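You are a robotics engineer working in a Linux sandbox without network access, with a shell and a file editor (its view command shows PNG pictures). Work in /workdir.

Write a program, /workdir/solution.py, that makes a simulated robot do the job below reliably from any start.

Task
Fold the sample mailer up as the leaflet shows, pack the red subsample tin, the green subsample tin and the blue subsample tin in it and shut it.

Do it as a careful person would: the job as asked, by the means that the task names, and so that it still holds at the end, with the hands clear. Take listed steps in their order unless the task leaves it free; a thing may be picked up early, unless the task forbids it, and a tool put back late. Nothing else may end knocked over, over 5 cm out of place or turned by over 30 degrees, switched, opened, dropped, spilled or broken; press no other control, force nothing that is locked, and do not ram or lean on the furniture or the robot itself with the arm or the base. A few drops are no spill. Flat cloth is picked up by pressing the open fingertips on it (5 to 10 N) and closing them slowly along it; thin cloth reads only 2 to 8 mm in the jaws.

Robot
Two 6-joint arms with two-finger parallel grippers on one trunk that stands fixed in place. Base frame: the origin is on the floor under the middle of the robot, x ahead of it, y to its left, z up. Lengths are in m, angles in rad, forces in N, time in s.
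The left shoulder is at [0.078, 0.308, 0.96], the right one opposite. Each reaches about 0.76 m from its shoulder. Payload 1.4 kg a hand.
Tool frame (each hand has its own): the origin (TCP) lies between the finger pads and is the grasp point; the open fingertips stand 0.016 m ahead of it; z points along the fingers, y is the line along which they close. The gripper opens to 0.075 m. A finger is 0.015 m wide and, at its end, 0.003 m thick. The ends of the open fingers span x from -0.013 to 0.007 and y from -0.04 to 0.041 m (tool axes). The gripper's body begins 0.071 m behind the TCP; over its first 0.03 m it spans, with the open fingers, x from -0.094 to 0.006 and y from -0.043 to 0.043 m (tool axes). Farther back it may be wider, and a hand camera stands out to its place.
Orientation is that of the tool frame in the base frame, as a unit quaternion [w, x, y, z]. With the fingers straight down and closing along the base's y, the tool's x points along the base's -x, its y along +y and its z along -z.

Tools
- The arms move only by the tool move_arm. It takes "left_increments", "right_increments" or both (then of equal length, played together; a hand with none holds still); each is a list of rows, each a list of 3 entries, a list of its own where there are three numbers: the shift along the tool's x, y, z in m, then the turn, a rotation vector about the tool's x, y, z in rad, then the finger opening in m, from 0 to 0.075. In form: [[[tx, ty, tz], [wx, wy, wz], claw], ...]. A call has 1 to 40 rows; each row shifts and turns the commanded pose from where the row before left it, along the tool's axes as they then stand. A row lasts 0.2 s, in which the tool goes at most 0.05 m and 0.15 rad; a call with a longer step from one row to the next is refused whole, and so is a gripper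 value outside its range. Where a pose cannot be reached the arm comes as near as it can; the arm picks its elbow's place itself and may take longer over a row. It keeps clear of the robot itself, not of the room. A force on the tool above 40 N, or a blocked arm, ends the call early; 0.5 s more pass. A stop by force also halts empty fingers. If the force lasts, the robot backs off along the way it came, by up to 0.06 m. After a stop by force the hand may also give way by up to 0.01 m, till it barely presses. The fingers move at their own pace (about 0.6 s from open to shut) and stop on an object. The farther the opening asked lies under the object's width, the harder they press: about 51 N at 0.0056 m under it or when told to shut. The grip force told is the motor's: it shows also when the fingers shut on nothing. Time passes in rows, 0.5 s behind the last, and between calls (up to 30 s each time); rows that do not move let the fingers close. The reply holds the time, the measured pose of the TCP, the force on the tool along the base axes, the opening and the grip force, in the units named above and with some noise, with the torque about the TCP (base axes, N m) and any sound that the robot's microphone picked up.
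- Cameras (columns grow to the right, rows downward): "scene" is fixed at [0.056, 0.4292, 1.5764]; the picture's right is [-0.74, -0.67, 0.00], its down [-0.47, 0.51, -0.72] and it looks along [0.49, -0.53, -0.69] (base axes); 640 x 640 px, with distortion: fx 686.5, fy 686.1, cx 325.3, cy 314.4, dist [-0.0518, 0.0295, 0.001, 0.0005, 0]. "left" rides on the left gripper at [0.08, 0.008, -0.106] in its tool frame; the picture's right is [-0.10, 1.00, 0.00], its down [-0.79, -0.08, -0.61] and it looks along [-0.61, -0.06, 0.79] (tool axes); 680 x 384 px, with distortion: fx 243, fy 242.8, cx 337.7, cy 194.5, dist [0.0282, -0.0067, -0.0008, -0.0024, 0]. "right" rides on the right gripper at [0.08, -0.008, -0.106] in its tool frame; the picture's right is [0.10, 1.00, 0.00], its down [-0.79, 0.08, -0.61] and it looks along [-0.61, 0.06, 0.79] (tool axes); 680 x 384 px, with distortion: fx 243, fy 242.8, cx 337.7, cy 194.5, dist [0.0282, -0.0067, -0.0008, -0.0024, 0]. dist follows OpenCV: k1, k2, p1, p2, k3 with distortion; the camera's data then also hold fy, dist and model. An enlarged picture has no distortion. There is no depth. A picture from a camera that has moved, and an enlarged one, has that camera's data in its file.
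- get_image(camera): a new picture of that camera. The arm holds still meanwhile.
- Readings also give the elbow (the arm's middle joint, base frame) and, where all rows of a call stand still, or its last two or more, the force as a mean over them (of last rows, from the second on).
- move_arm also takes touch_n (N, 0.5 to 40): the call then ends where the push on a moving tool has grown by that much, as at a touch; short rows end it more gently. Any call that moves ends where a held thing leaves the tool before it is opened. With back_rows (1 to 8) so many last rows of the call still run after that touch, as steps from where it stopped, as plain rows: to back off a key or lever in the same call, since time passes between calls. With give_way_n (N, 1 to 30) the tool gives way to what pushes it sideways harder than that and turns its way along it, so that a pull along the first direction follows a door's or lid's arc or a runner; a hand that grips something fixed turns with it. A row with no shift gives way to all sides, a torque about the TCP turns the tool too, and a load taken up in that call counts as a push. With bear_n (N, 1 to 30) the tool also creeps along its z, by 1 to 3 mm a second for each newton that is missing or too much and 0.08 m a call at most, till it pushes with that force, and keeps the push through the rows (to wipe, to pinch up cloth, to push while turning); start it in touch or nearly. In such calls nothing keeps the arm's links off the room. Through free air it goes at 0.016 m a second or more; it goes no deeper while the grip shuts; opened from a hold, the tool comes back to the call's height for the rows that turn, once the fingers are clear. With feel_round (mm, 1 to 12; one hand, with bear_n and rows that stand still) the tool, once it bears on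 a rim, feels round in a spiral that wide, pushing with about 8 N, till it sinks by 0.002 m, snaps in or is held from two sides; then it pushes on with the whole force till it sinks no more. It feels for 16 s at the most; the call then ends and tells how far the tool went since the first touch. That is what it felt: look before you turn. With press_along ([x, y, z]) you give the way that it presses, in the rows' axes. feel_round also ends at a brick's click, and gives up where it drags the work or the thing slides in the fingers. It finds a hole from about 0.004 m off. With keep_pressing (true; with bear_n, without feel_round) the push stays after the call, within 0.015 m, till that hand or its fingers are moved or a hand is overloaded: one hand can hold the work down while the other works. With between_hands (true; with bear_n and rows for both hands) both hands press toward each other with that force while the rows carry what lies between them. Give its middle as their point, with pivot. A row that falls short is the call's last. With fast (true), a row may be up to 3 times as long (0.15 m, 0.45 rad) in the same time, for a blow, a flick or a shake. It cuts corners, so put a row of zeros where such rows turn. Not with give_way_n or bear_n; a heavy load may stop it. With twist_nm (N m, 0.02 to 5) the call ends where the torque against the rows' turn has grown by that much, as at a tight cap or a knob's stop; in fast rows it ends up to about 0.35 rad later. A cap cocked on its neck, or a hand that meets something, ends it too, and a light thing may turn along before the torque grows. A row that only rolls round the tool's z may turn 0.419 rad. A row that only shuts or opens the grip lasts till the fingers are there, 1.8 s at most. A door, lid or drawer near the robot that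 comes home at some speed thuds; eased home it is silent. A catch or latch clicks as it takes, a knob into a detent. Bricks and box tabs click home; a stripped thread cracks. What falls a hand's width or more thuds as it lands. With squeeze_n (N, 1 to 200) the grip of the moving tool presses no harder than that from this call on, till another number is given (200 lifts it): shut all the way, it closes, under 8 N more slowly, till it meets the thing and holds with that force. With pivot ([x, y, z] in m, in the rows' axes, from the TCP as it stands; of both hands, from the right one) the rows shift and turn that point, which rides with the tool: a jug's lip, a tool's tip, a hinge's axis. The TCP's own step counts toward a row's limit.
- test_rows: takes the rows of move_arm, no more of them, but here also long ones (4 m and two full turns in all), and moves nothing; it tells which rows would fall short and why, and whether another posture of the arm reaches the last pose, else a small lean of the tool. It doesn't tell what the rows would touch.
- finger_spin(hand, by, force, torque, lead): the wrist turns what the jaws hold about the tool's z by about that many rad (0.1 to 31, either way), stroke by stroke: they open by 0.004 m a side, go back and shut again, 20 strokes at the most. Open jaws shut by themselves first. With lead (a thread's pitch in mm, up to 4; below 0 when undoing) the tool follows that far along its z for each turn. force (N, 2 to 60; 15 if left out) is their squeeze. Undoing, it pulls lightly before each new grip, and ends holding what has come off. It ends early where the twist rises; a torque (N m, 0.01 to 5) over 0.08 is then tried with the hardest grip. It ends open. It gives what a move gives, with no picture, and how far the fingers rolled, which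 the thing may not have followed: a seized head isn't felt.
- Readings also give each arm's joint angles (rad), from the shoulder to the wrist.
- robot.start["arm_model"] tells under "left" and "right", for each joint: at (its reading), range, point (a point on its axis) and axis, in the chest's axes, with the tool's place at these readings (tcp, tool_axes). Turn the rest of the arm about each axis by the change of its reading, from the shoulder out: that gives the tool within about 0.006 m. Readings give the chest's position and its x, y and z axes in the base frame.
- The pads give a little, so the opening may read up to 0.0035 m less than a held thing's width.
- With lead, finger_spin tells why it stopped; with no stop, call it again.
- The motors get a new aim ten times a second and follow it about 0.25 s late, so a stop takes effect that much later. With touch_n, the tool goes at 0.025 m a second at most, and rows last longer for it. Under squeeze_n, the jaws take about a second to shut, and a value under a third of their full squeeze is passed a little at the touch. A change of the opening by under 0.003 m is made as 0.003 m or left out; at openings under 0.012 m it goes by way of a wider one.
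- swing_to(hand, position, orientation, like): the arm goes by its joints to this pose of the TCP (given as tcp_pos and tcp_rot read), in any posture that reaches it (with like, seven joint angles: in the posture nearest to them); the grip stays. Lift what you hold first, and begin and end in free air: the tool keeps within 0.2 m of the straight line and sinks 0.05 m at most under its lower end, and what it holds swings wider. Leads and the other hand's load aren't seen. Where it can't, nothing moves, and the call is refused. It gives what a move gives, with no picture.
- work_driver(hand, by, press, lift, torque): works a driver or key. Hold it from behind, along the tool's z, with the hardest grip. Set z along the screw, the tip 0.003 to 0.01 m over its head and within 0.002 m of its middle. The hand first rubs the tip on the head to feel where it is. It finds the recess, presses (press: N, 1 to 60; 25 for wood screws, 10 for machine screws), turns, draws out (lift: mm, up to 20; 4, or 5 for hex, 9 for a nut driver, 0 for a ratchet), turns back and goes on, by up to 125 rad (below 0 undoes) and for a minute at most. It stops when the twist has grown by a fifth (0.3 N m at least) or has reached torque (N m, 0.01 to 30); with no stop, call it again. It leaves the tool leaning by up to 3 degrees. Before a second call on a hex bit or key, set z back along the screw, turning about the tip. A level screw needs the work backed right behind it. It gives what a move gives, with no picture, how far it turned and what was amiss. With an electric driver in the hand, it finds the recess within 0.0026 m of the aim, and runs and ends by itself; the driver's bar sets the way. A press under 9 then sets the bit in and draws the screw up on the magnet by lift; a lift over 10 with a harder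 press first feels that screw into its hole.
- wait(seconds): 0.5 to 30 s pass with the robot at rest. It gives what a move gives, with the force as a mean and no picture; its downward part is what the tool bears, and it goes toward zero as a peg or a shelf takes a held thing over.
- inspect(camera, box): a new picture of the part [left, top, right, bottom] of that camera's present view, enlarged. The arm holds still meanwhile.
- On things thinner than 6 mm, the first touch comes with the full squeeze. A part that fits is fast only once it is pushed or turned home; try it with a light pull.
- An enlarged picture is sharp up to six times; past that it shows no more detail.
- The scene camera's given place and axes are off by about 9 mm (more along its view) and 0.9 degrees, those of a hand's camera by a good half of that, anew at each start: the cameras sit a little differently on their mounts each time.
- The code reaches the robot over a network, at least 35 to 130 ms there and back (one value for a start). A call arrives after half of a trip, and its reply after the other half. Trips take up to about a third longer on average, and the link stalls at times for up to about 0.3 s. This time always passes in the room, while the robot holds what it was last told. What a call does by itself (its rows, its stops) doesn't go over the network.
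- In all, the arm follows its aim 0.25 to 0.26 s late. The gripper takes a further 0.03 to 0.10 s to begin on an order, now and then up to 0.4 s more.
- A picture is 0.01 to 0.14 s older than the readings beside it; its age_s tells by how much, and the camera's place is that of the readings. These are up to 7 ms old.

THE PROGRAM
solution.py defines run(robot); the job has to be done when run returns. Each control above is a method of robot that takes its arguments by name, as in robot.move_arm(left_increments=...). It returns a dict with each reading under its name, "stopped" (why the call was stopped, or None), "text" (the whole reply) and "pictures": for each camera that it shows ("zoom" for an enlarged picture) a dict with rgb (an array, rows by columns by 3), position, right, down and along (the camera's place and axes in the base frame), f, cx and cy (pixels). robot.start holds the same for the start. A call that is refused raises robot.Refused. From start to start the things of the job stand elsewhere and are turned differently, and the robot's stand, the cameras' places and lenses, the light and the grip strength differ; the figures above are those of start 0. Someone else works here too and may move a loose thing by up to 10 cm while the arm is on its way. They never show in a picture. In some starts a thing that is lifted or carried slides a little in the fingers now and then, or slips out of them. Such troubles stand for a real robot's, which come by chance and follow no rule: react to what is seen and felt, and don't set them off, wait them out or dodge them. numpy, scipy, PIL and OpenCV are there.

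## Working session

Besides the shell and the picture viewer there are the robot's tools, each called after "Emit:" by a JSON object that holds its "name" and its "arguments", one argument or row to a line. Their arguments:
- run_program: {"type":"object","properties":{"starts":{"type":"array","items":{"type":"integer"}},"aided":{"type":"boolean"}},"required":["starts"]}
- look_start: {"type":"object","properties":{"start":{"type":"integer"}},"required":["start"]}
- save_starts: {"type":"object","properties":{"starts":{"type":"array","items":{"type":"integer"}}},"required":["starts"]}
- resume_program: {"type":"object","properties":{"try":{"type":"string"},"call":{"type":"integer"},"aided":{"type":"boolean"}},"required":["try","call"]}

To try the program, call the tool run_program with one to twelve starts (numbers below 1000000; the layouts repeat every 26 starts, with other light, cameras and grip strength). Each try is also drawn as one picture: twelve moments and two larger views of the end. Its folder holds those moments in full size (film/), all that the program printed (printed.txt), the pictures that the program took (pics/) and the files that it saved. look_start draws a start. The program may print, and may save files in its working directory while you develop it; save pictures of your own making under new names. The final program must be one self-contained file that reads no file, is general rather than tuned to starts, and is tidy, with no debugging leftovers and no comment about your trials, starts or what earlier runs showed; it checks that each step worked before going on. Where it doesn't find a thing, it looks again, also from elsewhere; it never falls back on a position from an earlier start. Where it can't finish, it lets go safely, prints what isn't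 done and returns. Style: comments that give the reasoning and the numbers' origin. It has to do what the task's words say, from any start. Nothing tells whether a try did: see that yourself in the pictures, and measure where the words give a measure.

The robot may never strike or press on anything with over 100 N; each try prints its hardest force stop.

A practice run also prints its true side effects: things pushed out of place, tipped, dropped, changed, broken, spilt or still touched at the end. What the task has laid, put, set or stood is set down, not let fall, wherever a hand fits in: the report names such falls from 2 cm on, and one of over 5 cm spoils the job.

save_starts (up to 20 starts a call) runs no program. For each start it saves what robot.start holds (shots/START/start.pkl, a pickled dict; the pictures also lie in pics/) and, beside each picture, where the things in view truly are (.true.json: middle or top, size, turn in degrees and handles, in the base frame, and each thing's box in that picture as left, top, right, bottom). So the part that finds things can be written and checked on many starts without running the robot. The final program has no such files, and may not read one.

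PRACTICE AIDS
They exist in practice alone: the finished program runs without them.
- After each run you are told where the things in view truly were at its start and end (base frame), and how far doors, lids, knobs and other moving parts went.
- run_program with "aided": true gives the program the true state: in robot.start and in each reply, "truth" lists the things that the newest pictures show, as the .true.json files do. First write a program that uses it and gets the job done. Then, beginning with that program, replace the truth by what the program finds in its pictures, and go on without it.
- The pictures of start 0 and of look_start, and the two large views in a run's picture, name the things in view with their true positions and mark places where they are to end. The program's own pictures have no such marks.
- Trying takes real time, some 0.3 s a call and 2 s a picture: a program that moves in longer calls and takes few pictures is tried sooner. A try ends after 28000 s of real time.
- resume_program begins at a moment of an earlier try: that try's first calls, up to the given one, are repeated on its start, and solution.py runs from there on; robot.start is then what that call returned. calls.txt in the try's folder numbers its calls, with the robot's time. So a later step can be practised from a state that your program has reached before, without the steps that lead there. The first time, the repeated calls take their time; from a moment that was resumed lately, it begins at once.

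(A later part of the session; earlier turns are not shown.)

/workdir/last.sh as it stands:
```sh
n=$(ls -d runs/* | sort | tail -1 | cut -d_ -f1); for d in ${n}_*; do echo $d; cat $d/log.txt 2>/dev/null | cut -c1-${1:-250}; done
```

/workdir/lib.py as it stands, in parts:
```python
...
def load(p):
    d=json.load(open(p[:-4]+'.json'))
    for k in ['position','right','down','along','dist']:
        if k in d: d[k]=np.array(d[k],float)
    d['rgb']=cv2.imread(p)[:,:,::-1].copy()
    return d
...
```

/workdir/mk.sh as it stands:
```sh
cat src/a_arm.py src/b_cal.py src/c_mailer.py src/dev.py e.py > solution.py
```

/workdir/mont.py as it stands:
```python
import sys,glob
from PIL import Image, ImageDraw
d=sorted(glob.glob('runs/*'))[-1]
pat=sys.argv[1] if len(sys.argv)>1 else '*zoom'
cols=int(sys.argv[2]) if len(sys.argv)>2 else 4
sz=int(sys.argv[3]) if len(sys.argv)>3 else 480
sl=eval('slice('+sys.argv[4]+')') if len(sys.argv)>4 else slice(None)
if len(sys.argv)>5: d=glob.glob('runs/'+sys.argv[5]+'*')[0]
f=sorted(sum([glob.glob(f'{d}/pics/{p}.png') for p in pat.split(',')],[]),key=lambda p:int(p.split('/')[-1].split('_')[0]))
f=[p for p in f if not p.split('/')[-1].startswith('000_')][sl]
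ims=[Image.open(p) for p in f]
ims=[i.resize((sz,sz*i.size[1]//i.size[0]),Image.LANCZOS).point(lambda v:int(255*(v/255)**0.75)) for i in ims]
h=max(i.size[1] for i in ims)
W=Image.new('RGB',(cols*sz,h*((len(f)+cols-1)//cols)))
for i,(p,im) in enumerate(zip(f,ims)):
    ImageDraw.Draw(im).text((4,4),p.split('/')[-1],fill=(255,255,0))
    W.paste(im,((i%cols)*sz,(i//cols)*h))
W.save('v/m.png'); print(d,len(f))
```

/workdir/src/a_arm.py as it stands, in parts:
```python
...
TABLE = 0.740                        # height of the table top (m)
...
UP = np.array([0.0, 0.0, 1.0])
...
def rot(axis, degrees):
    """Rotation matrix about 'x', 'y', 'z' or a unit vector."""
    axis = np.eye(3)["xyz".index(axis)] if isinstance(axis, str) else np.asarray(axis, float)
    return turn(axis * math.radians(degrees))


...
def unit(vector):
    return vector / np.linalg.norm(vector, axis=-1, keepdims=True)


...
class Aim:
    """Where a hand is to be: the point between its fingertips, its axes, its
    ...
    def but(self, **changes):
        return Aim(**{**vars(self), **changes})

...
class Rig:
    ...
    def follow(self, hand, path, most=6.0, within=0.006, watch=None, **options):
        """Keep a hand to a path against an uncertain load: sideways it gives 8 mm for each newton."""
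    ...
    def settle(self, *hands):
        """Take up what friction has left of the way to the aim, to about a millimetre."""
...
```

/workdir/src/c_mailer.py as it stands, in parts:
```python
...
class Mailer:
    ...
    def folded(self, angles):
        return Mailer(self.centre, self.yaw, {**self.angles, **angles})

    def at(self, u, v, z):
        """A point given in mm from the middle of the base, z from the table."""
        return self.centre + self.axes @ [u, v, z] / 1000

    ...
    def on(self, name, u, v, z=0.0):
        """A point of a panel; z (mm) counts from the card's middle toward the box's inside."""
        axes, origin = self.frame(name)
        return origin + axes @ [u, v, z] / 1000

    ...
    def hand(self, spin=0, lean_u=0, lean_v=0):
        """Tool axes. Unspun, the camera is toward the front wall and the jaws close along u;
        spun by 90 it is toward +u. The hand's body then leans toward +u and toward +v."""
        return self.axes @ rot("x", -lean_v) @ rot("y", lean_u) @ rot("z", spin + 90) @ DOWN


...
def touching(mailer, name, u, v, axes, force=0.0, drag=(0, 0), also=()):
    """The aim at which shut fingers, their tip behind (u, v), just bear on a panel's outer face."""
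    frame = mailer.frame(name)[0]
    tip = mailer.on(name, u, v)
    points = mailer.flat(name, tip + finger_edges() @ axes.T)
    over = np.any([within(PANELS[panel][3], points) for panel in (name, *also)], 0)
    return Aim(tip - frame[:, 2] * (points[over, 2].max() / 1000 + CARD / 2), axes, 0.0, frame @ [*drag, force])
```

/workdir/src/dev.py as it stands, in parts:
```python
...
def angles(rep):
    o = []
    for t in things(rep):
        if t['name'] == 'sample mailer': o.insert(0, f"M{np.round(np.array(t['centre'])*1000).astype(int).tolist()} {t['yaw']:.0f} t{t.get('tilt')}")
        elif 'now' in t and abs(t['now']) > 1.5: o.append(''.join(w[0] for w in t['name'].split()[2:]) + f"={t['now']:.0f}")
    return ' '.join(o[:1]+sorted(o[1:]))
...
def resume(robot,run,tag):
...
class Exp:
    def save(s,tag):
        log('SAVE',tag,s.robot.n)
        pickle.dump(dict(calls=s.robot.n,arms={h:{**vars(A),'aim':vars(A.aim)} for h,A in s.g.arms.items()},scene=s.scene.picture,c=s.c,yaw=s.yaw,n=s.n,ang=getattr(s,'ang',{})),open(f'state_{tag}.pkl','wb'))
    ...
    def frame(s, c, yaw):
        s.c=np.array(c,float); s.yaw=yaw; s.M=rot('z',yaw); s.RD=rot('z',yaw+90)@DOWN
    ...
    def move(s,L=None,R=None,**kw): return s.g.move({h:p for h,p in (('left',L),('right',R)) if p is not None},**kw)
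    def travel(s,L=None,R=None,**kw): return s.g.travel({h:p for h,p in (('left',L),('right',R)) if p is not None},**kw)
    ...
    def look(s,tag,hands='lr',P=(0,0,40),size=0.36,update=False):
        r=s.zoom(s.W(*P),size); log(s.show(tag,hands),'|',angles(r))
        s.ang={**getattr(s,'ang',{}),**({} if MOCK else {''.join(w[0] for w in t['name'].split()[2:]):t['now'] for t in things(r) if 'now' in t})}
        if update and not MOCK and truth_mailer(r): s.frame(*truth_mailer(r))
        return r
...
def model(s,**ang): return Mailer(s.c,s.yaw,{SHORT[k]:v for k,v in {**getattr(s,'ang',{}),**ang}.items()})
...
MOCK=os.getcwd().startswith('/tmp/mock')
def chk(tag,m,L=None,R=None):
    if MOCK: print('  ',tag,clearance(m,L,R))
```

Emit:
{"name": "run_program", "arguments": {
  "starts": [2,15,4],
  "aided": true
}}

```text
start 2: the program ran to its end; ended at 56 s after 33 calls; force stops 0; side effects: none; picture: runs/036_start2/film.png
truly, at the start (base frame, m): sample mailer middle [0.401, -0.128, 0.741], turned -103.0 degrees; subsample tin middle [0.583, 0.07, 0.749], turned -150.0 degrees; sample mailer inside top [0.405, -0.129, 0.743], turned -103.0 degrees; subsample tin middle [0.53, 0.172, 0.749], turned 168.0 degrees; subsample tin middle [0.588, -0.329, 0.749], turned 92.0 degrees; sample mailer right front ear middle [0.298, -0.219, 0.741], turned to -0.0 degrees (shut 90.0, open 0.0); sample mailer front wall middle [0.323, -0.11, 0.741], turned to 0.0 degrees (shut 90.0, open 0.0); sample mailer right outer wall middle [0.373, -0.247, 0.741], turned to -0.0 degrees (shut 90.0, open 0.0); sample mailer right wall top middle [0.365, -0.279, 0.741], turned to -0.0 degrees (shut 90.0, open 0.0); sample mailer right inner wall middle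 [0.358, -0.309, 0.741], turned to -0.0 degrees (shut 90.0, open 0.0); sample mailer left front ear middle [0.35, 0.0, 0.741], turned to -0.0 degrees (shut 90.0, open 0.0); sample mailer right back ear middle [0.452, -0.256, 0.741], turned to 0.0 degrees (shut 90.0, open 0.0); sample mailer back wall middle [0.479, -0.147, 0.741], turned to -0.0 degrees (shut 90.0, open 0.0); sample mailer left outer wall middle [0.429, -0.009, 0.741], turned to -0.0 degrees (shut 90.0, open 0.0); sample mailer left wall top middle [0.437, 0.023, 0.741], turned to -0.0 degrees (shut 90.0, open 0.0); sample mailer left back ear middle [0.504, -0.037, 0.741], turned to 0.0 degrees (shut 90.0, open 0.0)
truly, at the end (base frame, m): sample mailer middle [0.397, -0.124, 0.744], turned -105.0 degrees; subsample tin middle [0.583, 0.07, 0.749], turned -150.0 degrees; sample mailer inside top [0.401, -0.125, 0.745], turned -105.0 degrees; subsample tin middle [0.53, 0.172, 0.749], turned 168.0 degrees; subsample tin middle [0.588, -0.329, 0.749], turned 92.0 degrees; sample mailer right back ear middle [0.444, -0.253, 0.742], turned to 1.2 degrees (shut 90.0, open 0.0); sample mailer right lid wing middle [0.524, -0.265, 0.742], turned to 0.0 degrees (shut 90.0, open 0.0); sample mailer right outer wall middle [0.365, -0.242, 0.744], turned to -0.0 degrees (shut 90.0, open 0.0); sample mailer right wall top middle [0.357, -0.274, 0.744], turned to 1.1 degrees (shut 90.0, open 0.0); sample mailer back wall middle [0.475, -0.145, 0.742], turned to 2.8 degrees (shut 90.0, open 0.0); sample mailer right inner wall middle [0.349, -0.304, 0.747], turned to 5.9 degrees (shut 90.0, open 0.0); sample mailer lid middle [0.551, -0.165, 0.742], turned to -0.6 degrees (shut 90.0, open 0.0); sample mailer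 right front ear middle [0.292, -0.212, 0.751], turned to 0.0 degrees (shut 90.0, open 0.0); sample mailer tuck flap middle [0.623, -0.185, 0.742], turned to -0.0 degrees (shut 90.0, open 0.0); sample mailer front wall middle [0.32, -0.104, 0.751], turned to 7.9 degrees (shut 90.0, open 0.0); sample mailer left back ear middle [0.502, -0.036, 0.742], turned to 0.0 degrees (shut 90.0, open 0.0)
truly, parts that move: sample mailer right front ear turns from 90 (shut) to 0 (open) degrees: -0 at the start, -0 to 0.1 on the way, 0 at the end; sample mailer front wall turns from 90 (shut) to 0 (open) degrees: 0 at the start, 0 to 27.2 on the way, 7.9 at the end; sample mailer right outer wall turns from 90 (shut) to 0 (open) degrees: -0 at the start, -0.3 to 0.7 on the way, -0 at the end; sample mailer right wall top turns from 90 (shut) to 0 (open) degrees: -0 at the start, -0 to 9.4 on the way, 1.1 at the end; sample mailer right inner wall turns from 90 (shut) to 0 (open) degrees: -0 at the start, -0 to 22.8 on the way, 5.9 at the end; sample mailer left front ear turns from 90 (shut) to 0 (open) degrees: -0 at the start, -0 to -0 on the way, 0 at the end; sample mailer right back ear turns from 90 (shut) to 0 (open) degrees: 0 at the start, 0 to 1.2 on the way, 1.2 at the end; sample mailer back wall turns from 90 (shut) to 0 (open) degrees: -0 at the start, -0.1 to 2.8 on the way, 2.8 at the end

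start 15: the program ran to its end; ended at 56 s after 33 calls; force stops 1, the hardest at 40 N; side effects: none; picture: runs/036_start15/film.png
truly, at the start (base frame, m): sample mailer middle [0.427, -0.042, 0.741], turned -97.0 degrees; subsample tin middle [0.498, 0.216, 0.749], turned -120.0 degrees; sample mailer inside top [0.431, -0.042, 0.743], turned -97.0 degrees; subsample tin middle [0.609, 0.157, 0.749], turned -179.0 degrees; subsample tin middle [0.563, -0.313, 0.749], turned -100.0 degrees; sample mailer left front ear middle [0.361, 0.079, 0.741], turned to -0.0 degrees (shut 90.0, open 0.0); sample mailer left inner wall middle [0.448, 0.144, 0.741], turned to -0.0 degrees (shut 90.0, open 0.0); sample mailer left wall top middle [0.445, 0.112, 0.741], turned to -0.0 degrees (shut 90.0, open 0.0); sample mailer left outer wall middle [0.441, 0.08, 0.741], turned to -0.0 degrees (shut 90.0, open 0.0); sample mailer right front ear middle [0.336, -0.144, 0.741], turned to -0.0 degrees (shut 90.0, open 0.0); sample mailer front wall middle [0.347, -0.032, 0.741], turned to 0.0 degrees (shut 90.0, open 0.0); sample mailer right outer wall middle [0.413, -0.163, 0.741], turned to -0.0 degrees (shut 90.0, open 0.0); sample mailer left back ear middle [0.518, 0.061, 0.741], turned to 0.0 degrees (shut 90.0, open 0.0); sample mailer right wall top middle [0.409, -0.195, 0.741], turned to -0.0 degrees (shut 90.0, open 0.0); sample mailer right inner wall middle [0.406, -0.227, 0.741], turned to -0.0 degrees (shut 90.0, open 0.0); sample mailer right back ear middle [0.493, -0.162, 0.741], turned to 0.0 degrees (shut 90.0, open 0.0)
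truly, at the end (base frame, m): sample mailer middle [0.42, -0.041, 0.742], turned -98.0 degrees; subsample tin middle [0.498, 0.216, 0.749], turned -120.0 degrees; sample mailer inside top [0.424, -0.042, 0.743], turned -98.0 degrees; subsample tin middle [0.609, 0.157, 0.749], turned -179.0 degrees; subsample tin middle [0.563, -0.313, 0.749], turned -100.0 degrees; sample mailer right back ear middle [0.484, -0.163, 0.742], turned to 0.3 degrees (shut 90.0, open 0.0); sample mailer right lid wing middle [0.565, -0.164, 0.742], turned to 0.0 degrees (shut 90.0, open 0.0); sample mailer right outer wall middle [0.404, -0.162, 0.741], turned to -0.0 degrees (shut 90.0, open 0.0); sample mailer back wall middle [0.5, -0.052, 0.742], turned to 0.0 degrees (shut 90.0, open 0.0); sample mailer right wall top middle [0.4, -0.195, 0.742], turned to 1.1 degrees (shut 90.0, open 0.0); sample mailer right inner wall middle [0.395, -0.226, 0.744], turned to 3.8 degrees (shut 90.0, open 0.0); sample mailer lid middle [0.578, -0.062, 0.742], turned to -0.0 degrees (shut 90.0, open 0.0); sample mailer right front ear middle [0.327, -0.142, 0.742], turned to 0.4 degrees (shut 90.0, open 0.0); sample mailer tuck flap middle [0.653, -0.072, 0.742], turned to 0.0 degrees (shut 90.0, open 0.0); sample mailer left front ear middle [0.357, 0.081, 0.742], turned to 0.0 degrees (shut 90.0, open 0.0); sample mailer left inner wall middle [0.445, 0.144, 0.742], turned to 0.0 degrees (shut 90.0, open 0.0)
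truly, parts that move: sample mailer left front ear turns from 90 (shut) to 0 (open) degrees: -0 at the start, -0 to -0 on the way, 0 at the end; sample mailer left inner wall turns from 90 (shut) to 0 (open) degrees: -0 at the start, -0 to -0 on the way, 0 at the end; sample mailer left wall top turns from 90 (shut) to 0 (open) degrees: -0 at the start, -0 to -0 on the way, -0 at the end; sample mailer left outer wall turns from 90 (shut) to 0 (open) degrees: -0 at the start, -0 to 0.1 on the way, 0 at the end; sample mailer right front ear turns from 90 (shut) to 0 (open) degrees: -0 at the start, -0 to 0.4 on the way, 0.4 at the end; sample mailer front wall turns from 90 (shut) to 0 (open) degrees: 0 at the start, 0 to 0.7 on the way, 0.7 at the end; sample mailer right outer wall turns from 90 (shut) to 0 (open) degrees: -0 at the start, -0.2 to 0.2 on the way, -0 at the end; sample mailer left back ear turns from 90 (shut) to 0 (open) degrees: 0 at the start, 0 to 0 on the way, 0 at the end

start 4: the program ran to its end; ended at 54 s after 33 calls; force stops 0; side effects: none; picture: runs/036_start4/film.png
truly, at the start (base frame, m): sample mailer middle [0.371, -0.073, 0.741], turned -80.0 degrees; subsample tin middle [0.492, 0.24, 0.749], turned 175.0 degrees; sample mailer inside top [0.375, -0.073, 0.743], turned -80.0 degrees; subsample tin middle [0.472, 0.141, 0.749], turned 151.0 degrees; subsample tin middle [0.467, -0.323, 0.749], turned -48.0 degrees; sample mailer left inner wall middle [0.338, 0.11, 0.741], turned to -0.0 degrees (shut 90.0, open 0.0); sample mailer left wall top middle [0.344, 0.079, 0.741], turned to -0.0 degrees (shut 90.0, open 0.0); sample mailer left outer wall middle [0.35, 0.047, 0.741], turned to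 -0.0 degrees (shut 90.0, open 0.0); sample mailer left front ear middle [0.274, 0.023, 0.741], turned to -0.0 degrees (shut 90.0, open 0.0); sample mailer left back ear middle [0.429, 0.051, 0.741], turned to 0.0 degrees (shut 90.0, open 0.0); sample mailer right front ear middle [0.313, -0.198, 0.741], turned to -0.0 degrees (shut 90.0, open 0.0); sample mailer front wall middle [0.292, -0.088, 0.741], turned to 0.0 degrees (shut 90.0, open 0.0); sample mailer right outer wall middle [0.393, -0.194, 0.741], turned to -0.0 degrees (shut 90.0, open 0.0); sample mailer right wall top middle [0.399, -0.226, 0.741], turned to -0.0 degrees (shut 90.0, open 0.0); sample mailer right inner wall middle [0.404, -0.257, 0.741], turned to -0.0 degrees (shut 90.0, open 0.0); sample mailer left lid wing middle [0.51, 0.056, 0.741], turned to 0.0 degrees (shut 90.0, open 0.0)
truly, at the end (base frame, m): sample mailer middle [0.365, -0.064, 0.742], turned -81.0 degrees; subsample tin middle [0.492, 0.24, 0.749], turned 175.0 degrees; sample mailer inside top [0.369, -0.063, 0.743], turned -81.0 degrees; subsample tin middle [0.472, 0.141, 0.749], turned 151.0 degrees; subsample tin middle [0.467, -0.323, 0.749], turned -48.0 degrees; sample mailer right back ear middle [0.46, -0.163, 0.742], turned to 0.1 degrees (shut 90.0, open 0.0); sample mailer right lid wing middle [0.539, -0.141, 0.742], turned to 0.1 degrees (shut 90.0, open 0.0); sample mailer right outer wall middle [0.384, -0.185, 0.742], turned to -0.0 degrees (shut 90.0, open 0.0); sample mailer right wall top middle [0.389, -0.217, 0.742], turned to 0.4 degrees (shut 90.0, open 0.0); sample mailer right inner wall middle [0.394, -0.248, 0.745], turned to 6.4 degrees (shut 90.0, open 0.0); sample mailer back wall middle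 [0.444, -0.051, 0.741], turned to 0.0 degrees (shut 90.0, open 0.0); sample mailer lid middle [0.522, -0.039, 0.742], turned to 0.0 degrees (shut 90.0, open 0.0); sample mailer right front ear middle [0.304, -0.187, 0.744], turned to 0.0 degrees (shut 90.0, open 0.0); sample mailer left inner wall middle [0.336, 0.12, 0.742], turned to -0.0 degrees (shut 90.0, open 0.0); sample mailer left wall top middle [0.341, 0.089, 0.742], turned to -0.0 degrees (shut 90.0, open 0.0); sample mailer left outer wall middle [0.346, 0.057, 0.742], turned to 0.0 degrees (shut 90.0, open 0.0)
truly, parts that move: sample mailer left inner wall turns from 90 (shut) to 0 (open) degrees: -0 at the start, -0 to -0 on the way, -0 at the end; sample mailer left wall top turns from 90 (shut) to 0 (open) degrees: -0 at the start, -0 to -0 on the way, -0 at the end; sample mailer left outer wall turns from 90 (shut) to 0 (open) degrees: -0 at the start, -0 to 0.3 on the way, 0 at the end; sample mailer left front ear turns from 90 (shut) to 0 (open) degrees: -0 at the start, -0 to -0 on the way, 0 at the end; sample mailer left back ear turns from 90 (shut) to 0 (open) degrees: 0 at the start, 0 to 0 on the way, 0 at the end; sample mailer right front ear turns from 90 (shut) to 0 (open) degrees: -0 at the start, -0 to -0 on the way, 0 at the end; sample mailer front wall turns from 90 (shut) to 0 (open) degrees: 0 at the start, 0 to 24.8 on the way, 5.4 at the end; sample mailer right outer wall turns from 90 (shut) to 0 (open) degrees: -0 at the start, -0.2 to 0.3 on the way, -0 at the end
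```

```bash
cd /workdir && sh last.sh; python3 mont.py '*zoom' 6 300
```

```text
runs/036_start15
start 15 True
STOPPED stopped in row 4 (right hand): the force on the tool passed its limit at 40 N (the readings are from after the stop); the commanded pose is now the measured one
front sq | r e[0 0 0] w68.1 g0 F[1 0 3] P[-0.1 0.1 -20.0]
crack | r e[-4 8 -7] w23.7 g0 F[4 -5 19] P[-0.0 -0.0 -20.0] | M[424, -40, 741] -97 t0
re | r e[-2 -1 4] w75.0 g0 F[-5 4 1] P[0.0 0.0 0.0] | M[424, -40, 742] -97 t0
top sq | r e[4 1 1] w70.5 g10 F[5 -5 26] P[0.0 -0.0 -20.0]
crack | r e[5 -1 2] w65.8 g8 F[8 -3 23] P[0.0 -0.0 -20.0] | M[424, -42, 742] -97 t0 riw=21 rwt=12
re | r e[3 1 1] w74.6 g0 F[-3 5 0] P[0.0 0.0 0.0] | M[424, -42, 742] -97 t0 riw=4
back sq | r e[-0 2 1] w62.7 g15 F[0 2 19] P[0.0 -0.0 -20.0]
crack | r e[-1 -9 -6] w28.6 g0 F[-1 3 16] P[-0.0 0.0 -20.0] | M[426, -42, 742] -97 t0 riw=4
re | r e[-3 11 1] w69.6 g0 F[4 -6 -0] P[0.0 0.0 0.0] | M[420, -41, 742] -98 t0 riw=4
runs/036_start2
start 2 True
front sq | r e[-0 -1 -1] w63.2 g14 F[1 -5 21] P[-0.0 -0.0 -20.0]
crack | r e[1 -4 -2] w60.5 g8 F[2 -7 20] P[0.0 -0.0 -20.0] | M[400, -127, 741] -103 t0 fw=27
re | r e[-3 -2 2] w75.0 g0 F[-4 3 1] P[0.0 0.0 0.0] | M[400, -128, 742] -103 t0 fw=8
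top sq | r e[3 -1 -1] w69.1 g14 F[4 -1 22] P[0.0 0.0 -20.0]
crack | r e[7 -3 -1] w57.3 g6 F[6 -2 18] P[0.0 0.0 -20.0] | M[400, -128, 742] -104 t0 fw=8 riw=23 rwt=9
re | r e[4 0 2] w75.0 g0 F[-0 5 1] P[0.0 0.0 0.0] | M[401, -126, 742] -104 t0 fw=8 riw=6
back sq | r e[1 1 -1] w64.5 g14 F[-1 6 18] P[-0.0 -0.0 -20.0]
crack | r e[1 -8 -6] w43.1 g0 F[-1 6 13] P[0.0 0.0 -20.0] | M[401, -126, 742] -104 t0 bw=2 fw=8 riw=6
re | r e[-3 10 0] w70.1 g0 F[3 -5 -1] P[0.0 0.0 0.0] | M[397, -124, 744] -105 t2 bw=3 fw=8 riw=6
runs/036_start4
start 4 True
front sq | r e[2 -2 -1] w60.5 g18 F[-1 -6 19] P[0.0 -0.0 -20.0]
crack | r e[2 -6 -2] w54.1 g19 F[1 -8 19] P[0.0 0.0 -20.0] | M[371, -73, 741] -80 t0 fw=25
re | r e[-1 -2 1] w74.9 g0 F[-1 3 1] P[0.0 0.0 0.0] | M[371, -73, 742] -80 t0 fw=5
top sq | r e[4 -2 -2] w67.8 g17 F[3 0 23] P[0.0 0.0 -20.0]
crack | r e[6 -1 -3] w52.2 g19 F[5 -3 18] P[-0.0 0.0 -20.0] | M[372, -69, 742] -80 t0 fw=5 riw=27
re | r e[4 5 3] w74.9 g0 F[0 1 -2] P[0.0 0.0 0.0] | M[373, -65, 742] -81 t0 fw=5 riw=6
back sq | r e[-0 5 -1] w63.7 g18 F[-1 6 16] P[0.0 0.0 -20.0]
crack | r e[-1 -15 -13] w15.7 g0 F[0 4 11] P[0.0 -0.0 -20.0] | M[371, -65, 742] -80 t0 fw=5 riw=6
STOPPED stopped in row 4 (right hand): the arm was blocked (hand on something outside); the commanded pose is now the measured one
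re | r e[-3 8 -6] w70.4 g0 F[1 -6 -1] P[0.0 0.0 0.0] | M[365, -64, 742] -81 t0 riw=6
runs/036_start4 6
```

```bash
cd /workdir && ls old; for d in runs/028* runs/029* runs/030*; do echo $d; cut -c1-200 $d/log.txt | sed 's/ | [lr] e[^|]*//g' | head -8; done; python3 - <<'E'
import json,glob
for n in range(26):
    T=json.load(open(f'shots/{n}/pics/000_scene.true.json'))['things']
    m=[t for t in T if t['name']=='sample mailer']
    print(n,[round(x,2) for x in m[0]['centre'][:2]] if m else None, m[0]['yaw'] if m else None,end=' | ')
E
```

```text
base_v1.py
fit1.py
fit2.py
fit3.py
geo.py
handview.py
kin.py
rect.py
t1.py
runs/028_start14
runs/029_start14
0
5
10
20
30
45
60
90
runs/030_start14
start 14 True
SAVE a 5
free -10
free 0
free 10
free 20
sq
-14
0 [0.47, -0.14] -88.0 | 1 [0.46, 0.14] -122.0 | 2 [0.4, -0.13] -103.0 | 3 [0.47, -0.07] -98.0 | 4 [0.37, -0.07] -80.0 | 5 [0.41, -0.15] -98.0 | 6 [0.42, 0.04] -91.0 | 7 [0.43, -0.24] -79.0 | 8 [0.48, -0.11] -122.0 | 9 [0.48, -0.24] 59.0 | 10 [0.46, -0.15] -7.0 | 11 [0.45, -0.05] -104.0 | 12 [0.39, -0.12] -122.0 | 13 [0.38, -0.17] -136.0 | 14 [0.41, -0.04] -94.0 | 15 [0.43, -0.04] -97.0 | 16 [0.46, -0.22] 165.0 | 17 [0.47, 0.02] -93.0 | 18 [0.49, -0.07] 98.0 | 19 [0.47, -0.16] 171.0 | 20 [0.48, -0.11] 50.0 | 21 [0.45, -0.05] -97.0 | 22 [0.36, -0.07] -100.0 | 23 [0.34, -0.12] -89.0 | 24 [0.45, -0.17] -75.0 | 25 [0.45, -0.08] -99.0 | cut: runs/028_start14/log.txt: No such file or directory
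```

```bash
cd /workdir && for d in runs/031* runs/032*; do echo $d; cut -c1-170 $d/log.txt | head -22; done; ls runs/031*/ | head -20
```

```text
runs/031_start14
rest | l e[-0 -0 -0] w75.0 g0 F[0 -0 0] | r e[-7 -0 2] w74.8 g0 F[0 -1 -1] | M[415, -36, 742] -94 t0 fw=16
SAVE a 49
35 | l e[2 -4 -3] w66.0 g0 F[1 -0 24] | r e[-3 -2 -1] w75.0 g1 F[-2 -5 -6] | M[415, -36, 742] -94 t0 fw=34
90 | l e[2 -3 -3] w66.0 g0 F[1 -0 23] | r e[-1 -13 -7] w75.0 g1 F[2 -9 1] | M[417, -37, 742] -93 t0 fw=68
SAVE b 53
rest | l e[2 -3 -3] w66.0 g0 F[-0 -0 24] | r e[3 -4 -1] w74.8 g0 F[2 1 3] | M[417, -37, 741] -93 t0 fw=32
110 | l e[2 -3 -4] w66.0 g0 F[0 0 23] | r e[0 -20 -9] w75.0 g1 F[2 -11 3] | M[417, -37, 741] -93 t0 fw=75
rest | l e[2 -3 -3] w66.0 g0 F[1 -0 24] | r e[3 -4 -4] w74.8 g1 F[1 0 3] | M[417, -37, 741] -93 t0 fw=39
130 | l e[2 -3 -3] w66.0 g0 F[1 0 22] | r e[2 -28 -14] w75.0 g1 F[2 -12 2] | M[417, -37, 741] -93 t0 fw=76
rest | l e[2 -3 -3] w66.0 g0 F[-0 0 24] | r e[5 -6 -5] w74.8 g0 F[-2 4 -3] | M[417, -37, 741] -93 t0 fw=47
150 | l e[2 -3 -4] w66.0 g0 F[1 1 23] | r e[3 -34 -19] w75.0 g2 F[1 -10 3] | M[417, -37, 741] -93 t0 fw=74
rest | l e[1 -3 -4] w66.0 g0 F[0 0 23] | r e[7 -7 -6] w74.8 g0 F[-1 5 -2] | M[417, -37, 741] -93 t0 fw=54
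175 | l e[1 -3 -4] w66.0 g0 F[1 1 23] | r e[4 -37 -9] w75.0 g1 F[4 -13 13] | M[418, -37, 741] -93 t0 fw=75
rest | l e[1 -3 -4] w66.0 g0 F[1 1 24] | r e[7 -11 -9] w74.8 g1 F[-3 4 -2] | M[418, -37, 741] -93 t0 fw=61
SAVE c 71
runs/032_start14
50 | r e[-3 -5 -3] w75.0 g1 F[-1 -5 -6] P[0.0 3.3 0.8] | M[415, -36, 742] -94 t0 fw=45
90 | r e[-1 -2 -1] w75.0 g1 F[1 -9 -2] P[1.1 6.8 2.3] | M[416, -37, 742] -93 t0 fw=87
rest | r e[3 -1 -2] w74.8 g0 F[2 2 3] P[0.0 0.0 0.0] | M[416, -37, 741] -93 t0 fw=42
SAVE c90 57
110 | r e[-0 -2 -2] w75.0 g1 F[0 -8 1] P[2.7 2.9 -0.8] | M[417, -37, 741] -93 t0 fw=106
rest | r e[2 -3 -0] w74.8 g0 F[2 1 4] P[0.0 0.0 0.0] | M[417, -37, 741] -93 t0 fw=55
SAVE c110 70
130 | r e[-1 -2 -3] w75.0 g1 F[0 -8 2] P[3.1 1.3 -2.4] | M[417, -37, 741] -93 t0 fw=129
rest | r e[2 -1 -2] w74.8 g0 F[-2 5 -2] P[0.0 0.0 0.0] | M[417, -37, 741] -93 t0 fw=67
SAVE c130 82
150 | r e[1 -6 -2] w75.0 g1 F[5 -9 12] P[-0.1 4.4 -9.0] | M[417, -37, 741] -93 t0 fw=146 lfe=-26 rfe=-26
rest | r e[1 -1 -1] w74.8 g0 F[-2 4 -2] P[0.0 0.0 0.0] | M[417, -37, 741] -93 t0 fw=83 lfe=-8 rfe=-8
SAVE c150 101
175 | r e[1 -10 8] w74.8 g0 F[5 -6 23] P[0.5 -0.5 -9.9] | M[417, -37, 741] -93 t0 fw=161 lfe=-78 rfe=-78
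rest | r e[1 -1 -1] w74.8 g0 F[-2 6 -2] P[0.0 0.0 0.0] | M[417, -37, 741] -93 t0 fw=94 lfe=-42 rfe=-42
SAVE c175 123
calls.txt
film
film.png
log.txt
pics
printed.txt
solution.py
state_a.pkl
state_b.pkl
state_c.pkl
```

```bash
cd /workdir && cat > prims.py <<'E'
def pry(x,hand='right',heel=(35,-42),way=(0,-1),opening=75,spin=90,end=22,squeeze=12,down=18,start=-2.3,tag=''):
    g=x.g; A=g.arms[hand]; m=x.model(); way=m.axes@np.array([*way,0.0]); hinge=np.cross(way,UP); base=m.hand(spin)
    f=np.sign(base[:,1]@way)
    def Q(lean,F=0,z=2.8,gap=opening-8,wc=None):
        R=rot(hinge,lean)@base; z+=2.5*max(0,math.sin(math.radians(lean)))
        return Aim(m.at(*heel,z)+f*gap/2000*R[:,1],R,(gap if wc is None else wc)/1000,-F*UP)
    g.travel({hand:Q(start,0,50,opening)}); g.move({hand:Q(start,0,12,opening)}); g.settle(hand)
    g.move({hand:[Q(start,0,2.8,opening),Q(start,down,2.8,opening)]},step=0.005)
    g.move({hand:Q(start,down,wc=0)},hold=5,squeeze_n=squeeze)
    g.move({hand:Q(end,down,wc=0,gap=opening-12)},swing=0.05); x.look('crack',hand[0])
    g.move({hand:Q(end,down,wc=opening,gap=opening-12)},hold=3,squeeze_n=200); g.move({hand:[Q(end,0,3,opening),Q(end,0,40,opening),Q(0,0,60,opening)]}); x.look('re',hand[0],update=True)
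def hold(x,hand,u,v,lu,lv,F=20,w=0,spin=None,above=50):
    side=x.g.arms[hand].side
    H=lambda z,F=0:x.T(u,v,z,90*side if spin is None else spin,lu,lv,w,(0,-0.006*lv*F,-F),low=True)
    x.g.travel({hand:H(above)}); x.g.move({hand:H(10)}); x.g.settle(hand); x.g.move({hand:[H(2.8),H(2.8,F)]},step=0.005)
    return H
def fork(m,ax,depth,force,u=45,opening=0.04):
    tip=m.on('front',u,-109.3,-1.4)+depth/1000*ax[:,2]
    tip[2]=max(tip[2],TABLE+0.0015)
    return Aim(tip+ax[:,1]*np.sign(ax[:,1]@m.axes[:,1])*opening/2,ax,opening,force)
def tilted(m,th):
    a=m.folded({'back':th}); R=rot(m.axes[:,0],-th); p=m.at(0,51.5,1.4)
    a.frames={'base':(R@m.axes,p+R@(m.at(0,0,1.4)-p))}; return a
E
cat > e.py <<'E'
def run(robot):
    x=Exp(robot); T=x.T; g=x.g
    pry(x)
    if MOCK: x.ang={'fw':6}
    x.save('a'); m=x.model(); ax=m.hand(90,0,-25); V=m.axes[:,1]
    def Fk(th,k=1,depth=15):
        a=m.folded({'front':th}); fr=a.frame('front')[0]
        return fork(a,ax,min(depth,(58*math.sin(math.radians(th))-1)/0.9),k*(fr@[0,2.5,3.0]))
    th=m.angles['front']; p=Fk(th,0); back=p.but(tip=p.tip-0.012*V)
    x.move(R=back.but(tip=back.tip+0.05*UP))
    H=hold(x,'left',-55,-20,-25,0)
    x.move(R=back.but(tip=back.tip+0.006*UP)); g.settle('right'); x.move(R=[back,p,p.but(push=2.5*V)],step=0.004); x.look('under')
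    chk('0',m,H(2.8),p)
    x.move(R=[Fk(t) for t in (th+4,15,25,35,45,55)],step=0.006); x.look('55')
    x.move(R=[Fk(55,0),Fk(35,0),Fk(35,0).but(tip=Fk(35,0).tip-0.015*V)],L=[H(2.8,20)]*3); x.move(L=[H(2.8),H(30)]); x.look('rest',update=True)
    if MOCK: x.ang={'fw':22}
    x.save('b'); m=x.model()
    def Lf(th,k=1):
        a=tilted(m,th); e=a.on('front',45,-109.3); r=unit(m.at(45,51.5,0)-e)
        return fork(a,ax,16,k*(2.5*r+(1.6 if th<25 else 1.1)*np.cross(m.axes[:,0],r)))
    p=Lf(0,0); back=p.but(tip=p.tip-0.012*V)
    H=hold(x,'left',-50,85,-25,0)
    x.move(R=back); x.move(R=[p,p.but(push=2*V)],step=0.004)
    x.move(R=[Lf(t) for t in (3,10,20,30,40,50)],step=0.01); x.look('lift'); chk('50',tilted(m,50),H(2.8),Lf(50))
    x.move(R=[Lf(50,0),Lf(35,0),Lf(20,0),Lf(20,0).but(tip=Lf(20,0).tip-0.03*V),Lf(20,0).but(tip=Lf(20,0).tip-0.03*V+0.05*UP),T(200,-60,110,70,20,0)],step=0.02); x.look('down')
    x.move(L=[H(2.8),H(80)],step=0.01); x.look('free',update=True); x.save('c')
E
echo 'cat src/a_arm.py src/b_cal.py src/c_mailer.py src/dev.py prims.py e.py > solution.py' > mk.sh; sh mk.sh; python3 mock.py 15,2,4
```

```text
   0 L.tip/base 0, R.tip/front X7, LR body 7
   50 L.tip/back 0, R.tip/front X7
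15 ok 28 59
   0 L.tip/base 0, R.tip/front X7, LR body 7
2 call 18 the left hand cannot reach [ 0.495 -0.099  0.793] [22]
   0 L.tip/base 0, R.tip/front X7, LR body 7
   50 L.tip/back 0, R.tip/front X7
4 ok 27 56
```

```bash
cd /workdir && sed -i 's/u=45,opening/u=65,opening/' prims.py && sed -i 's/ax=m.hand(90,0,-25)/ax=m.hand(90,8,-25)/; s/front.,45,-109.3/front'"'"',65,-109.3/; s/m.at(45,51.5,0)/m.at(65,51.5,0)/' e.py && sed -i 's/TABLE+0.0015/TABLE+0.002/' prims.py; sh mk.sh; python3 mock.py 15
```

```text
   0 L.tip/base 0, R.tip/front X7, LR body 11
   50 L.tip/back 0, R.tip/front X8
15 ok 29 59
```

Emit:
{"name": "run_program", "arguments": {
  "starts": [15],
  "aided": true
}}

```text
start 15: the program ran to its end; ended at 64 s after 40 calls; force stops 0; side effects: none; picture: runs/037_start15/film.png
truly, at the start (base frame, m): sample mailer middle [0.427, -0.042, 0.741], turned -97.0 degrees; subsample tin middle [0.498, 0.216, 0.749], turned -120.0 degrees; sample mailer inside top [0.431, -0.042, 0.743], turned -97.0 degrees; subsample tin middle [0.609, 0.157, 0.749], turned -179.0 degrees; subsample tin middle [0.563, -0.313, 0.749], turned -100.0 degrees; sample mailer left front ear middle [0.361, 0.079, 0.741], turned to -0.0 degrees (shut 90.0, open 0.0); sample mailer left inner wall middle [0.448, 0.144, 0.741], turned to -0.0 degrees (shut 90.0, open 0.0); sample mailer left wall top middle [0.445, 0.112, 0.741], turned to -0.0 degrees (shut 90.0, open 0.0); sample mailer left outer wall middle [0.441, 0.08, 0.741], turned to -0.0 degrees (shut 90.0, open 0.0); sample mailer right front ear middle [0.336, -0.144, 0.741], turned to -0.0 degrees (shut 90.0, open 0.0); sample mailer front wall middle [0.347, -0.032, 0.741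], turned to 0.0 degrees (shut 90.0, open 0.0); sample mailer right outer wall middle [0.413, -0.163, 0.741], turned to -0.0 degrees (shut 90.0, open 0.0); sample mailer left back ear middle [0.518, 0.061, 0.741], turned to 0.0 degrees (shut 90.0, open 0.0); sample mailer right wall top middle [0.409, -0.195, 0.741], turned to -0.0 degrees (shut 90.0, open 0.0); sample mailer right inner wall middle [0.406, -0.227, 0.741], turned to -0.0 degrees (shut 90.0, open 0.0); sample mailer right back ear middle [0.493, -0.162, 0.741], turned to 0.0 degrees (shut 90.0, open 0.0)
truly, at the end (base frame, m): sample mailer middle [0.434, -0.039, 0.756], turned -93.0 degrees; subsample tin middle [0.498, 0.216, 0.749], turned -120.0 degrees; sample mailer inside top [0.438, -0.039, 0.757], turned -93.0 degrees; subsample tin middle [0.609, 0.157, 0.749], turned -179.0 degrees; subsample tin middle [0.563, -0.313, 0.749], turned -100.0 degrees; sample mailer left back ear middle [0.516, 0.07, 0.742], turned to 0.3 degrees (shut 90.0, open 0.0); sample mailer back wall middle [0.513, -0.043, 0.742], turned to 16.4 degrees (shut 90.0, open 0.0); sample mailer right front ear middle [0.357, -0.148, 0.786], turned to 0.0 degrees (shut 90.0, open 0.0); sample mailer right inner wall middle [0.426, -0.225, 0.758], turned to -0.0 degrees (shut 90.0, open 0.0); sample mailer left lid wing middle [0.596, 0.057, 0.742], turned to 0.4 degrees (shut 90.0, open 0.0); sample mailer left outer wall middle [0.44, 0.083, 0.757], turned to 1.2 degrees (shut 90.0, open 0.0); sample mailer right wall top middle [0.427, -0.194, 0.758], turned to -0.0 degrees (shut 90.0, open 0.0); sample mailer lid middle [0.591, -0.046, 0.742], turned to 0.5 degrees (shut 90.0, open 0.0); sample mailer left wall top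 middle [0.441, 0.116, 0.758], turned to -0.0 degrees (shut 90.0, open 0.0); sample mailer right outer wall middle [0.429, -0.161, 0.757], turned to 1.2 degrees (shut 90.0, open 0.0); sample mailer left inner wall middle [0.443, 0.147, 0.758], turned to -0.0 degrees (shut 90.0, open 0.0)
truly, parts that move: sample mailer left front ear turns from 90 (shut) to 0 (open) degrees: -0 at the start, -0 to -0 on the way, 0 at the end; sample mailer left inner wall turns from 90 (shut) to 0 (open) degrees: -0 at the start, -0 to -0 on the way, -0 at the end; sample mailer left wall top turns from 90 (shut) to 0 (open) degrees: -0 at the start, -0 to -0 on the way, -0 at the end; sample mailer left outer wall turns from 90 (shut) to 0 (open) degrees: -0 at the start, -0 to 2.3 on the way, 1.2 at the end; sample mailer right front ear turns from 90 (shut) to 0 (open) degrees: -0 at the start, -0 to -0 on the way, 0 at the end; sample mailer front wall turns from 90 (shut) to 0 (open) degrees: 0 at the start, 0 to 37.9 on the way, 25.1 at the end; sample mailer right outer wall turns from 90 (shut) to 0 (open) degrees: -0 at the start, -0 to 1.5 on the way, 1.2 at the end; sample mailer left back ear turns from 90 (shut) to 0 (open) degrees: 0 at the start, 0 to 0.3 on the way, 0.3 at the end
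```

```bash
cd /workdir && sh last.sh; python3 mont.py '*zoom' 4 400
```

```text
runs/037_start15
start 15 True
crack | r e[0 -3 1] w64.4 g8 F[4 -8 20] P[-0.0 0.0 -18.0] | M[425, -41, 741] -97 t0 fw=28
re | r e[0 -4 1] w75.0 g0 F[-5 4 -0] P[0.0 0.0 0.0] | M[425, -41, 742] -97 t0 fw=7
SAVE a 11
under | l e[2 -5 -4] w0.0 g42 F[3 0 21] P[-0.0 0.0 -20.0] | r e[0 -0 0] w40.2 g1 F[3 -6 1] P[0.0 2.5 0.0] | M[425, -41, 741] -97 t0 fw=7
55 | l e[1 -3 -4] w0.0 g42 F[1 -0 22] P[-0.0 0.0 -20.0] | r e[5 -5 -6] w40.4 g2 F[1 -5 -7] P[0.0 3.9 -0.3] | M[432, -39, 741] -93 t0 fw=38
rest | l e[3 6 6] w0.0 g41 F[-0 -0 -2] P[0.0 0.0 0.0] | r e[2 -1 -1] w40.0 g0 F[-3 3 -2] P[0.0 0.0 0.0] | M[432, -39, 741] -93 t0 fw=15
SAVE b 27
lift | l e[1 -3 -5] w0.0 g41 F[4 4 22] P[-0.0 -0.0 -20.0] | r e[-2 -3 -5] w40.2 g1 F[4 -7 -1] P[-0.0 2.3 -1.4] | M[447, -40, 778] -92 t45 bw=44 fw=25
down | l e[1 -3 -5] w0.0 g42 F[2 3 21] P[-0.0 -0.0 -20.0] | r e[2 4 -0] w0.0 g42 F[1 -6 -2] P[0.0 0.0 0.0] | M[434, -39, 756] -93 t16 bw=16 low=2
free | l e[-1 1 -1] w0.0 g41 F[0 -1 -3] P[0.0 0.0 0.0] | r e[0 -0 1] w0.0 g42 F[-0 -6 -1] P[0.0 0.0 0.0] | M[434, -39, 756] -93 t17 bw=16
SAVE c 40
runs/037_start15 8
```

```bash
cd /workdir && cat > e.py <<'E'
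def run(robot):
    x=resume(robot,'037','c'); T=x.T; g=x.g
    x.frame(x.W(0,-2,0),x.yaw)
    H=hold(x,'left',-25,-20,-8,-30,above=70); x.look('held',update=True)
    m=x.model(); ax=m.hand(0,56,-25)
    def W(th,F=1.3,u=108,r=108,ax=ax,drag=0): return touching(m.folded({'back':th}),'right wing' if u>82 else 'lid' if r>58 else 'back',u,51.5+r,ax,F*112/r,(-0.7*(F>0),-drag),also=('lid','right wing','back','right back ear'))
    th=m.angles['back']; w0=W(th,0); w0.tip[2]=max(w0.tip[2]-0.003,TABLE+0.004); out=w0.but(tip=w0.tip+m.axes[:,0]*0.035)
    x.travel(R=out.but(tip=out.tip+UP*0.06)); x.move(R=out); g.settle('right'); x.move(R=w0,step=0.01); x.look('under'); x.save('c')
    x.move(R=[W(t,ax=m.hand(0,56,l)) for t,l in ((th+8,-25),(35,-22),(48,-15))],step=0.01); x.look('48')
    path=[(t,W(t,u=u,ax=m.hand(0,56,l))) for t,l,u in ((60,-8,104),(75,0,98),(90,0,92))]+[(100,W(100,u=80,r=95,ax=m.hand(0,50,0))),(108,W(108,u=65,r=72,ax=m.hand(30,45,5))),(115,W(115,u=45,r=52,ax=m.hand(70,30,12))),(122,W(122,u=35,r=48,ax=m.hand(90,20,12),drag=2.5))]
    for t,a in path:
        chk(t,m.folded({'back':t}),H(2.8),a); g.follow('right',[a],step=0.012,most=3)
        if t in (90,108,122): x.look(f'{t}')
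    x.save('d')
    x.move(L=[H(2.8),H(8),T(-130,-60,20,-90,-20,-35),T(-200,-90,50,-90,-20,-30)]); x.look('gone')
    for t in (129,136,143,150):
        g.follow('right',[W(t,max(1.3,1.3+(t-133)*0.2),u=35,r=48,ax=m.hand(90,20,12),drag=2.5)],step=0.006,most=8,within=0.004)
        if t>140: x.look(f'{t}')
    x.move(R=[W(t,0,u=35,r=48,ax=m.hand(90,20,12)) for t in (135,120,105)]+[T(60,80,60,90,35,10),T(200,90,80,90,35,0)],step=0.015); x.look('rest',update=True); x.save('e')
E
sh mk.sh; python3 mock.py 15 | tail -7
```

```text
   75 L.tip/base 0, R.fing/right wing 0
   90 L.tip/base 0, R.tip/right wing 0, R.fing/right wing 0
   100 L.tip/base 0, R.tip/lid 0, R.tip/right wing 0, R.fing/right wing 3, R.body/right wing 5
   108 L.tip/base 0, R.tip/lid 0
   115 L.tip/base 0, R.tip/back 0, R.body/lid 6
   122 L.tip/base 0, R.tip/back 0, LR body 25
15 ok 40 52
```

Emit:
{"name": "resume_program", "arguments": {
  "try": "037_start15",
  "call": 40,
  "aided": true
}}

```text
start 15: the program ran to its end; ended at 121 s after 52 calls; force stops 0; side effects: none; picture: runs/038_start15/film.png
truly, at the start (base frame, m): sample mailer middle [0.427, -0.042, 0.741], turned -97.0 degrees; subsample tin middle [0.498, 0.216, 0.749], turned -120.0 degrees; sample mailer inside top [0.431, -0.042, 0.743], turned -97.0 degrees; subsample tin middle [0.609, 0.157, 0.749], turned -179.0 degrees; subsample tin middle [0.563, -0.313, 0.749], turned -100.0 degrees; sample mailer left front ear middle [0.361, 0.079, 0.741], turned to -0.0 degrees (shut 90.0, open 0.0); sample mailer left inner wall middle [0.448, 0.144, 0.741], turned to -0.0 degrees (shut 90.0, open 0.0); sample mailer left wall top middle [0.445, 0.112, 0.741], turned to -0.0 degrees (shut 90.0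, open 0.0); sample mailer left outer wall middle [0.441, 0.08, 0.741], turned to -0.0 degrees (shut 90.0, open 0.0); sample mailer right front ear middle [0.336, -0.144, 0.741], turned to -0.0 degrees (shut 90.0, open 0.0); sample mailer front wall middle [0.347, -0.032, 0.741], turned to 0.0 degrees (shut 90.0, open 0.0); sample mailer right outer wall middle [0.413, -0.163, 0.741], turned to -0.0 degrees (shut 90.0, open 0.0); sample mailer left back ear middle [0.518, 0.061, 0.741], turned to 0.0 degrees (shut 90.0, open 0.0); sample mailer right wall top middle [0.409, -0.195, 0.741], turned to -0.0 degrees (shut 90.0, open 0.0); sample mailer right inner wall middle [0.406, -0.227, 0.741], turned to -0.0 degrees (shut 90.0, open 0.0); sample mailer right back ear middle [0.493, -0.162, 0.741], turned to 0.0 degrees (shut 90.0, open 0.0)
truly, at the end (base frame, m): sample mailer middle [0.433, -0.031, 0.753], turned -92.0 degrees; subsample tin middle [0.498, 0.216, 0.749], turned -120.0 degrees; sample mailer inside top [0.437, -0.031, 0.753], turned -92.0 degrees; subsample tin middle [0.609, 0.157, 0.749], turned -179.0 degrees; subsample tin middle [0.563, -0.313, 0.749], turned -100.0 degrees; sample mailer left front ear middle [0.362, 0.084, 0.776], turned to -0.4 degrees (shut 90.0, open 0.0); sample mailer left inner wall middle [0.44, 0.155, 0.753], turned to -0.0 degrees (shut 90.0, open 0.0); sample mailer left wall top middle [0.438, 0.124, 0.753], turned to -0.0 degrees (shut 90.0, open 0.0); sample mailer right inner wall middle [0.426, -0.217, 0.753], turned to -0.0 degrees (shut 90.0, open 0.0); sample mailer right wall top middle [0.427, -0.186, 0.753], turned to -0.0 degrees (shut 90.0, open 0.0); sample mailer left outer wall middle [0.437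, 0.092, 0.753], turned to 0.2 degrees (shut 90.0, open 0.0); sample mailer right back ear middle [0.506, -0.146, 0.742], turned to 0.0 degrees (shut 90.0, open 0.0); sample mailer right outer wall middle [0.428, -0.153, 0.753], turned to 0.1 degrees (shut 90.0, open 0.0); sample mailer right lid wing middle [0.587, -0.138, 0.751], turned to 24.6 degrees (shut 90.0, open 0.0); sample mailer right front ear middle [0.354, -0.14, 0.777], turned to 0.0 degrees (shut 90.0, open 0.0); sample mailer front wall middle [0.357, -0.028, 0.777], turned to 15.8 degrees (shut 90.0, open 0.0)
truly, parts that move: sample mailer left front ear turns from 90 (shut) to 0 (open) degrees: -0 at the start, -0.4 to -0 on the way, -0.4 at the end; sample mailer left inner wall turns from 90 (shut) to 0 (open) degrees: -0 at the start, -0 to -0 on the way, -0 at the end; sample mailer left wall top turns from 90 (shut) to 0 (open) degrees: -0 at the start, -0 to -0 on the way, -0 at the end; sample mailer left outer wall turns from 90 (shut) to 0 (open) degrees: -0 at the start, -0 to 2.3 on the way, 0.2 at the end; sample mailer right front ear turns from 90 (shut) to 0 (open) degrees: -0 at the start, -0 to -0 on the way, 0 at the end; sample mailer front wall turns from 90 (shut) to 0 (open) degrees: 0 at the start, 0 to 37.9 on the way, 15.8 at the end; sample mailer right outer wall turns from 90 (shut) to 0 (open) degrees: -0 at the start, -0 to 1.5 on the way, 0.1 at the end; sample mailer left back ear turns from 90 (shut) to 0 (open) degrees: 0 at the start, 0 to 0.3 on the way, 0.3 at the end
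```

```bash
cd /workdir && sh last.sh; python3 mont.py '*zoom' 5 360 1,None
```

```text
runs/038_start15
held | l e[5 -6 -5] w0.0 g41 F[3 -4 22] P[0.0 3.6 -20.0] | r e[0 1 1] w0.0 g42 F[-1 -4 -0] P[0.0 0.0 0.0] | M[432, -39, 741] -93 t0 bw=15 fw=16
under | l e[5 -6 -5] w0.0 g42 F[2 -4 22] P[0.0 3.6 -20.0] | r e[6 1 -3] w0.0 g42 F[3 11 -5] P[0.0 0.0 0.0] | M[432, -39, 741] -92 t0 bw=15 fw=16
SAVE c 52
48 | l e[4 -4 -5] w0.0 g41 F[0 -3 23] P[0.0 3.6 -20.0] | r e[1 3 -6] w0.0 g42 F[-0 -6 0] P[-0.7 -1.0 0.9] | M[435, -37, 741] -90 t0 bw=34 fw=16 l=3 rlw=17
90 | l e[4 -4 -5] w0.0 g41 F[1 -3 22] P[0.0 3.6 -20.0] | r e[-3 -5 0] w0.0 g42 F[2 8 -1] P[-0.3 0.5 -0.1] | M[435, -37, 741] -91 t0 bw=12 fw=16 rlw=25
108 | l e[4 -4 -5] w0.0 g41 F[1 -3 22] P[0.0 3.6 -20.0] | r e[-1 -5 -2] w0.0 g42 F[0 -3 1] P[0.4 -4.7 -0.5] | M[435, -37, 741] -91 t0 bw=12 fw=16
122 | l e[4 -4 -5] w0.0 g41 F[2 -3 22] P[0.0 3.6 -20.0] | r e[1 -4 -10] w0.0 g41 F[-1 2 -2] P[0.9 -2.5 -1.6] | M[435, -37, 741] -91 t0 bw=12 fw=16
SAVE d 76
gone | l e[-0 6 4] w0.0 g42 F[2 3 -2] P[0.0 0.0 0.0] | r e[1 -4 -9] w0.0 g41 F[-1 2 -2] P[0.9 -2.5 -1.6] | M[432, -31, 751] -92 t11 bw=12 fw=16
143 | l e[-2 -1 -1] w0.0 g42 F[2 3 -2] P[0.0 0.0 0.0] | r e[-1 -11 -7] w0.0 g42 F[-0 1 2] P[-3.2 4.5 -5.0] | M[433, -31, 752] -92 t12 bw=12 fw=16
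150 | l e[-2 -1 -1] w0.0 g42 F[1 2 -3] P[0.0 0.0 0.0] | r e[1 -14 -11] w0.0 g42 F[2 -3 2] P[-3.0 4.0 -8.5] | M[433, -31, 752] -92 t12 bw=12 fw=16
rest | l e[-3 -2 -1] w0.0 g42 F[2 3 -3] P[0.0 0.0 0.0] | r e[1 1 -2] w0.0 g42 F[-0 8 -1] P[0.0 0.0 0.0] | M[433, -31, 753] -92 t12 fw=16 rlw=25
SAVE e 92
runs/038_start15 10
```

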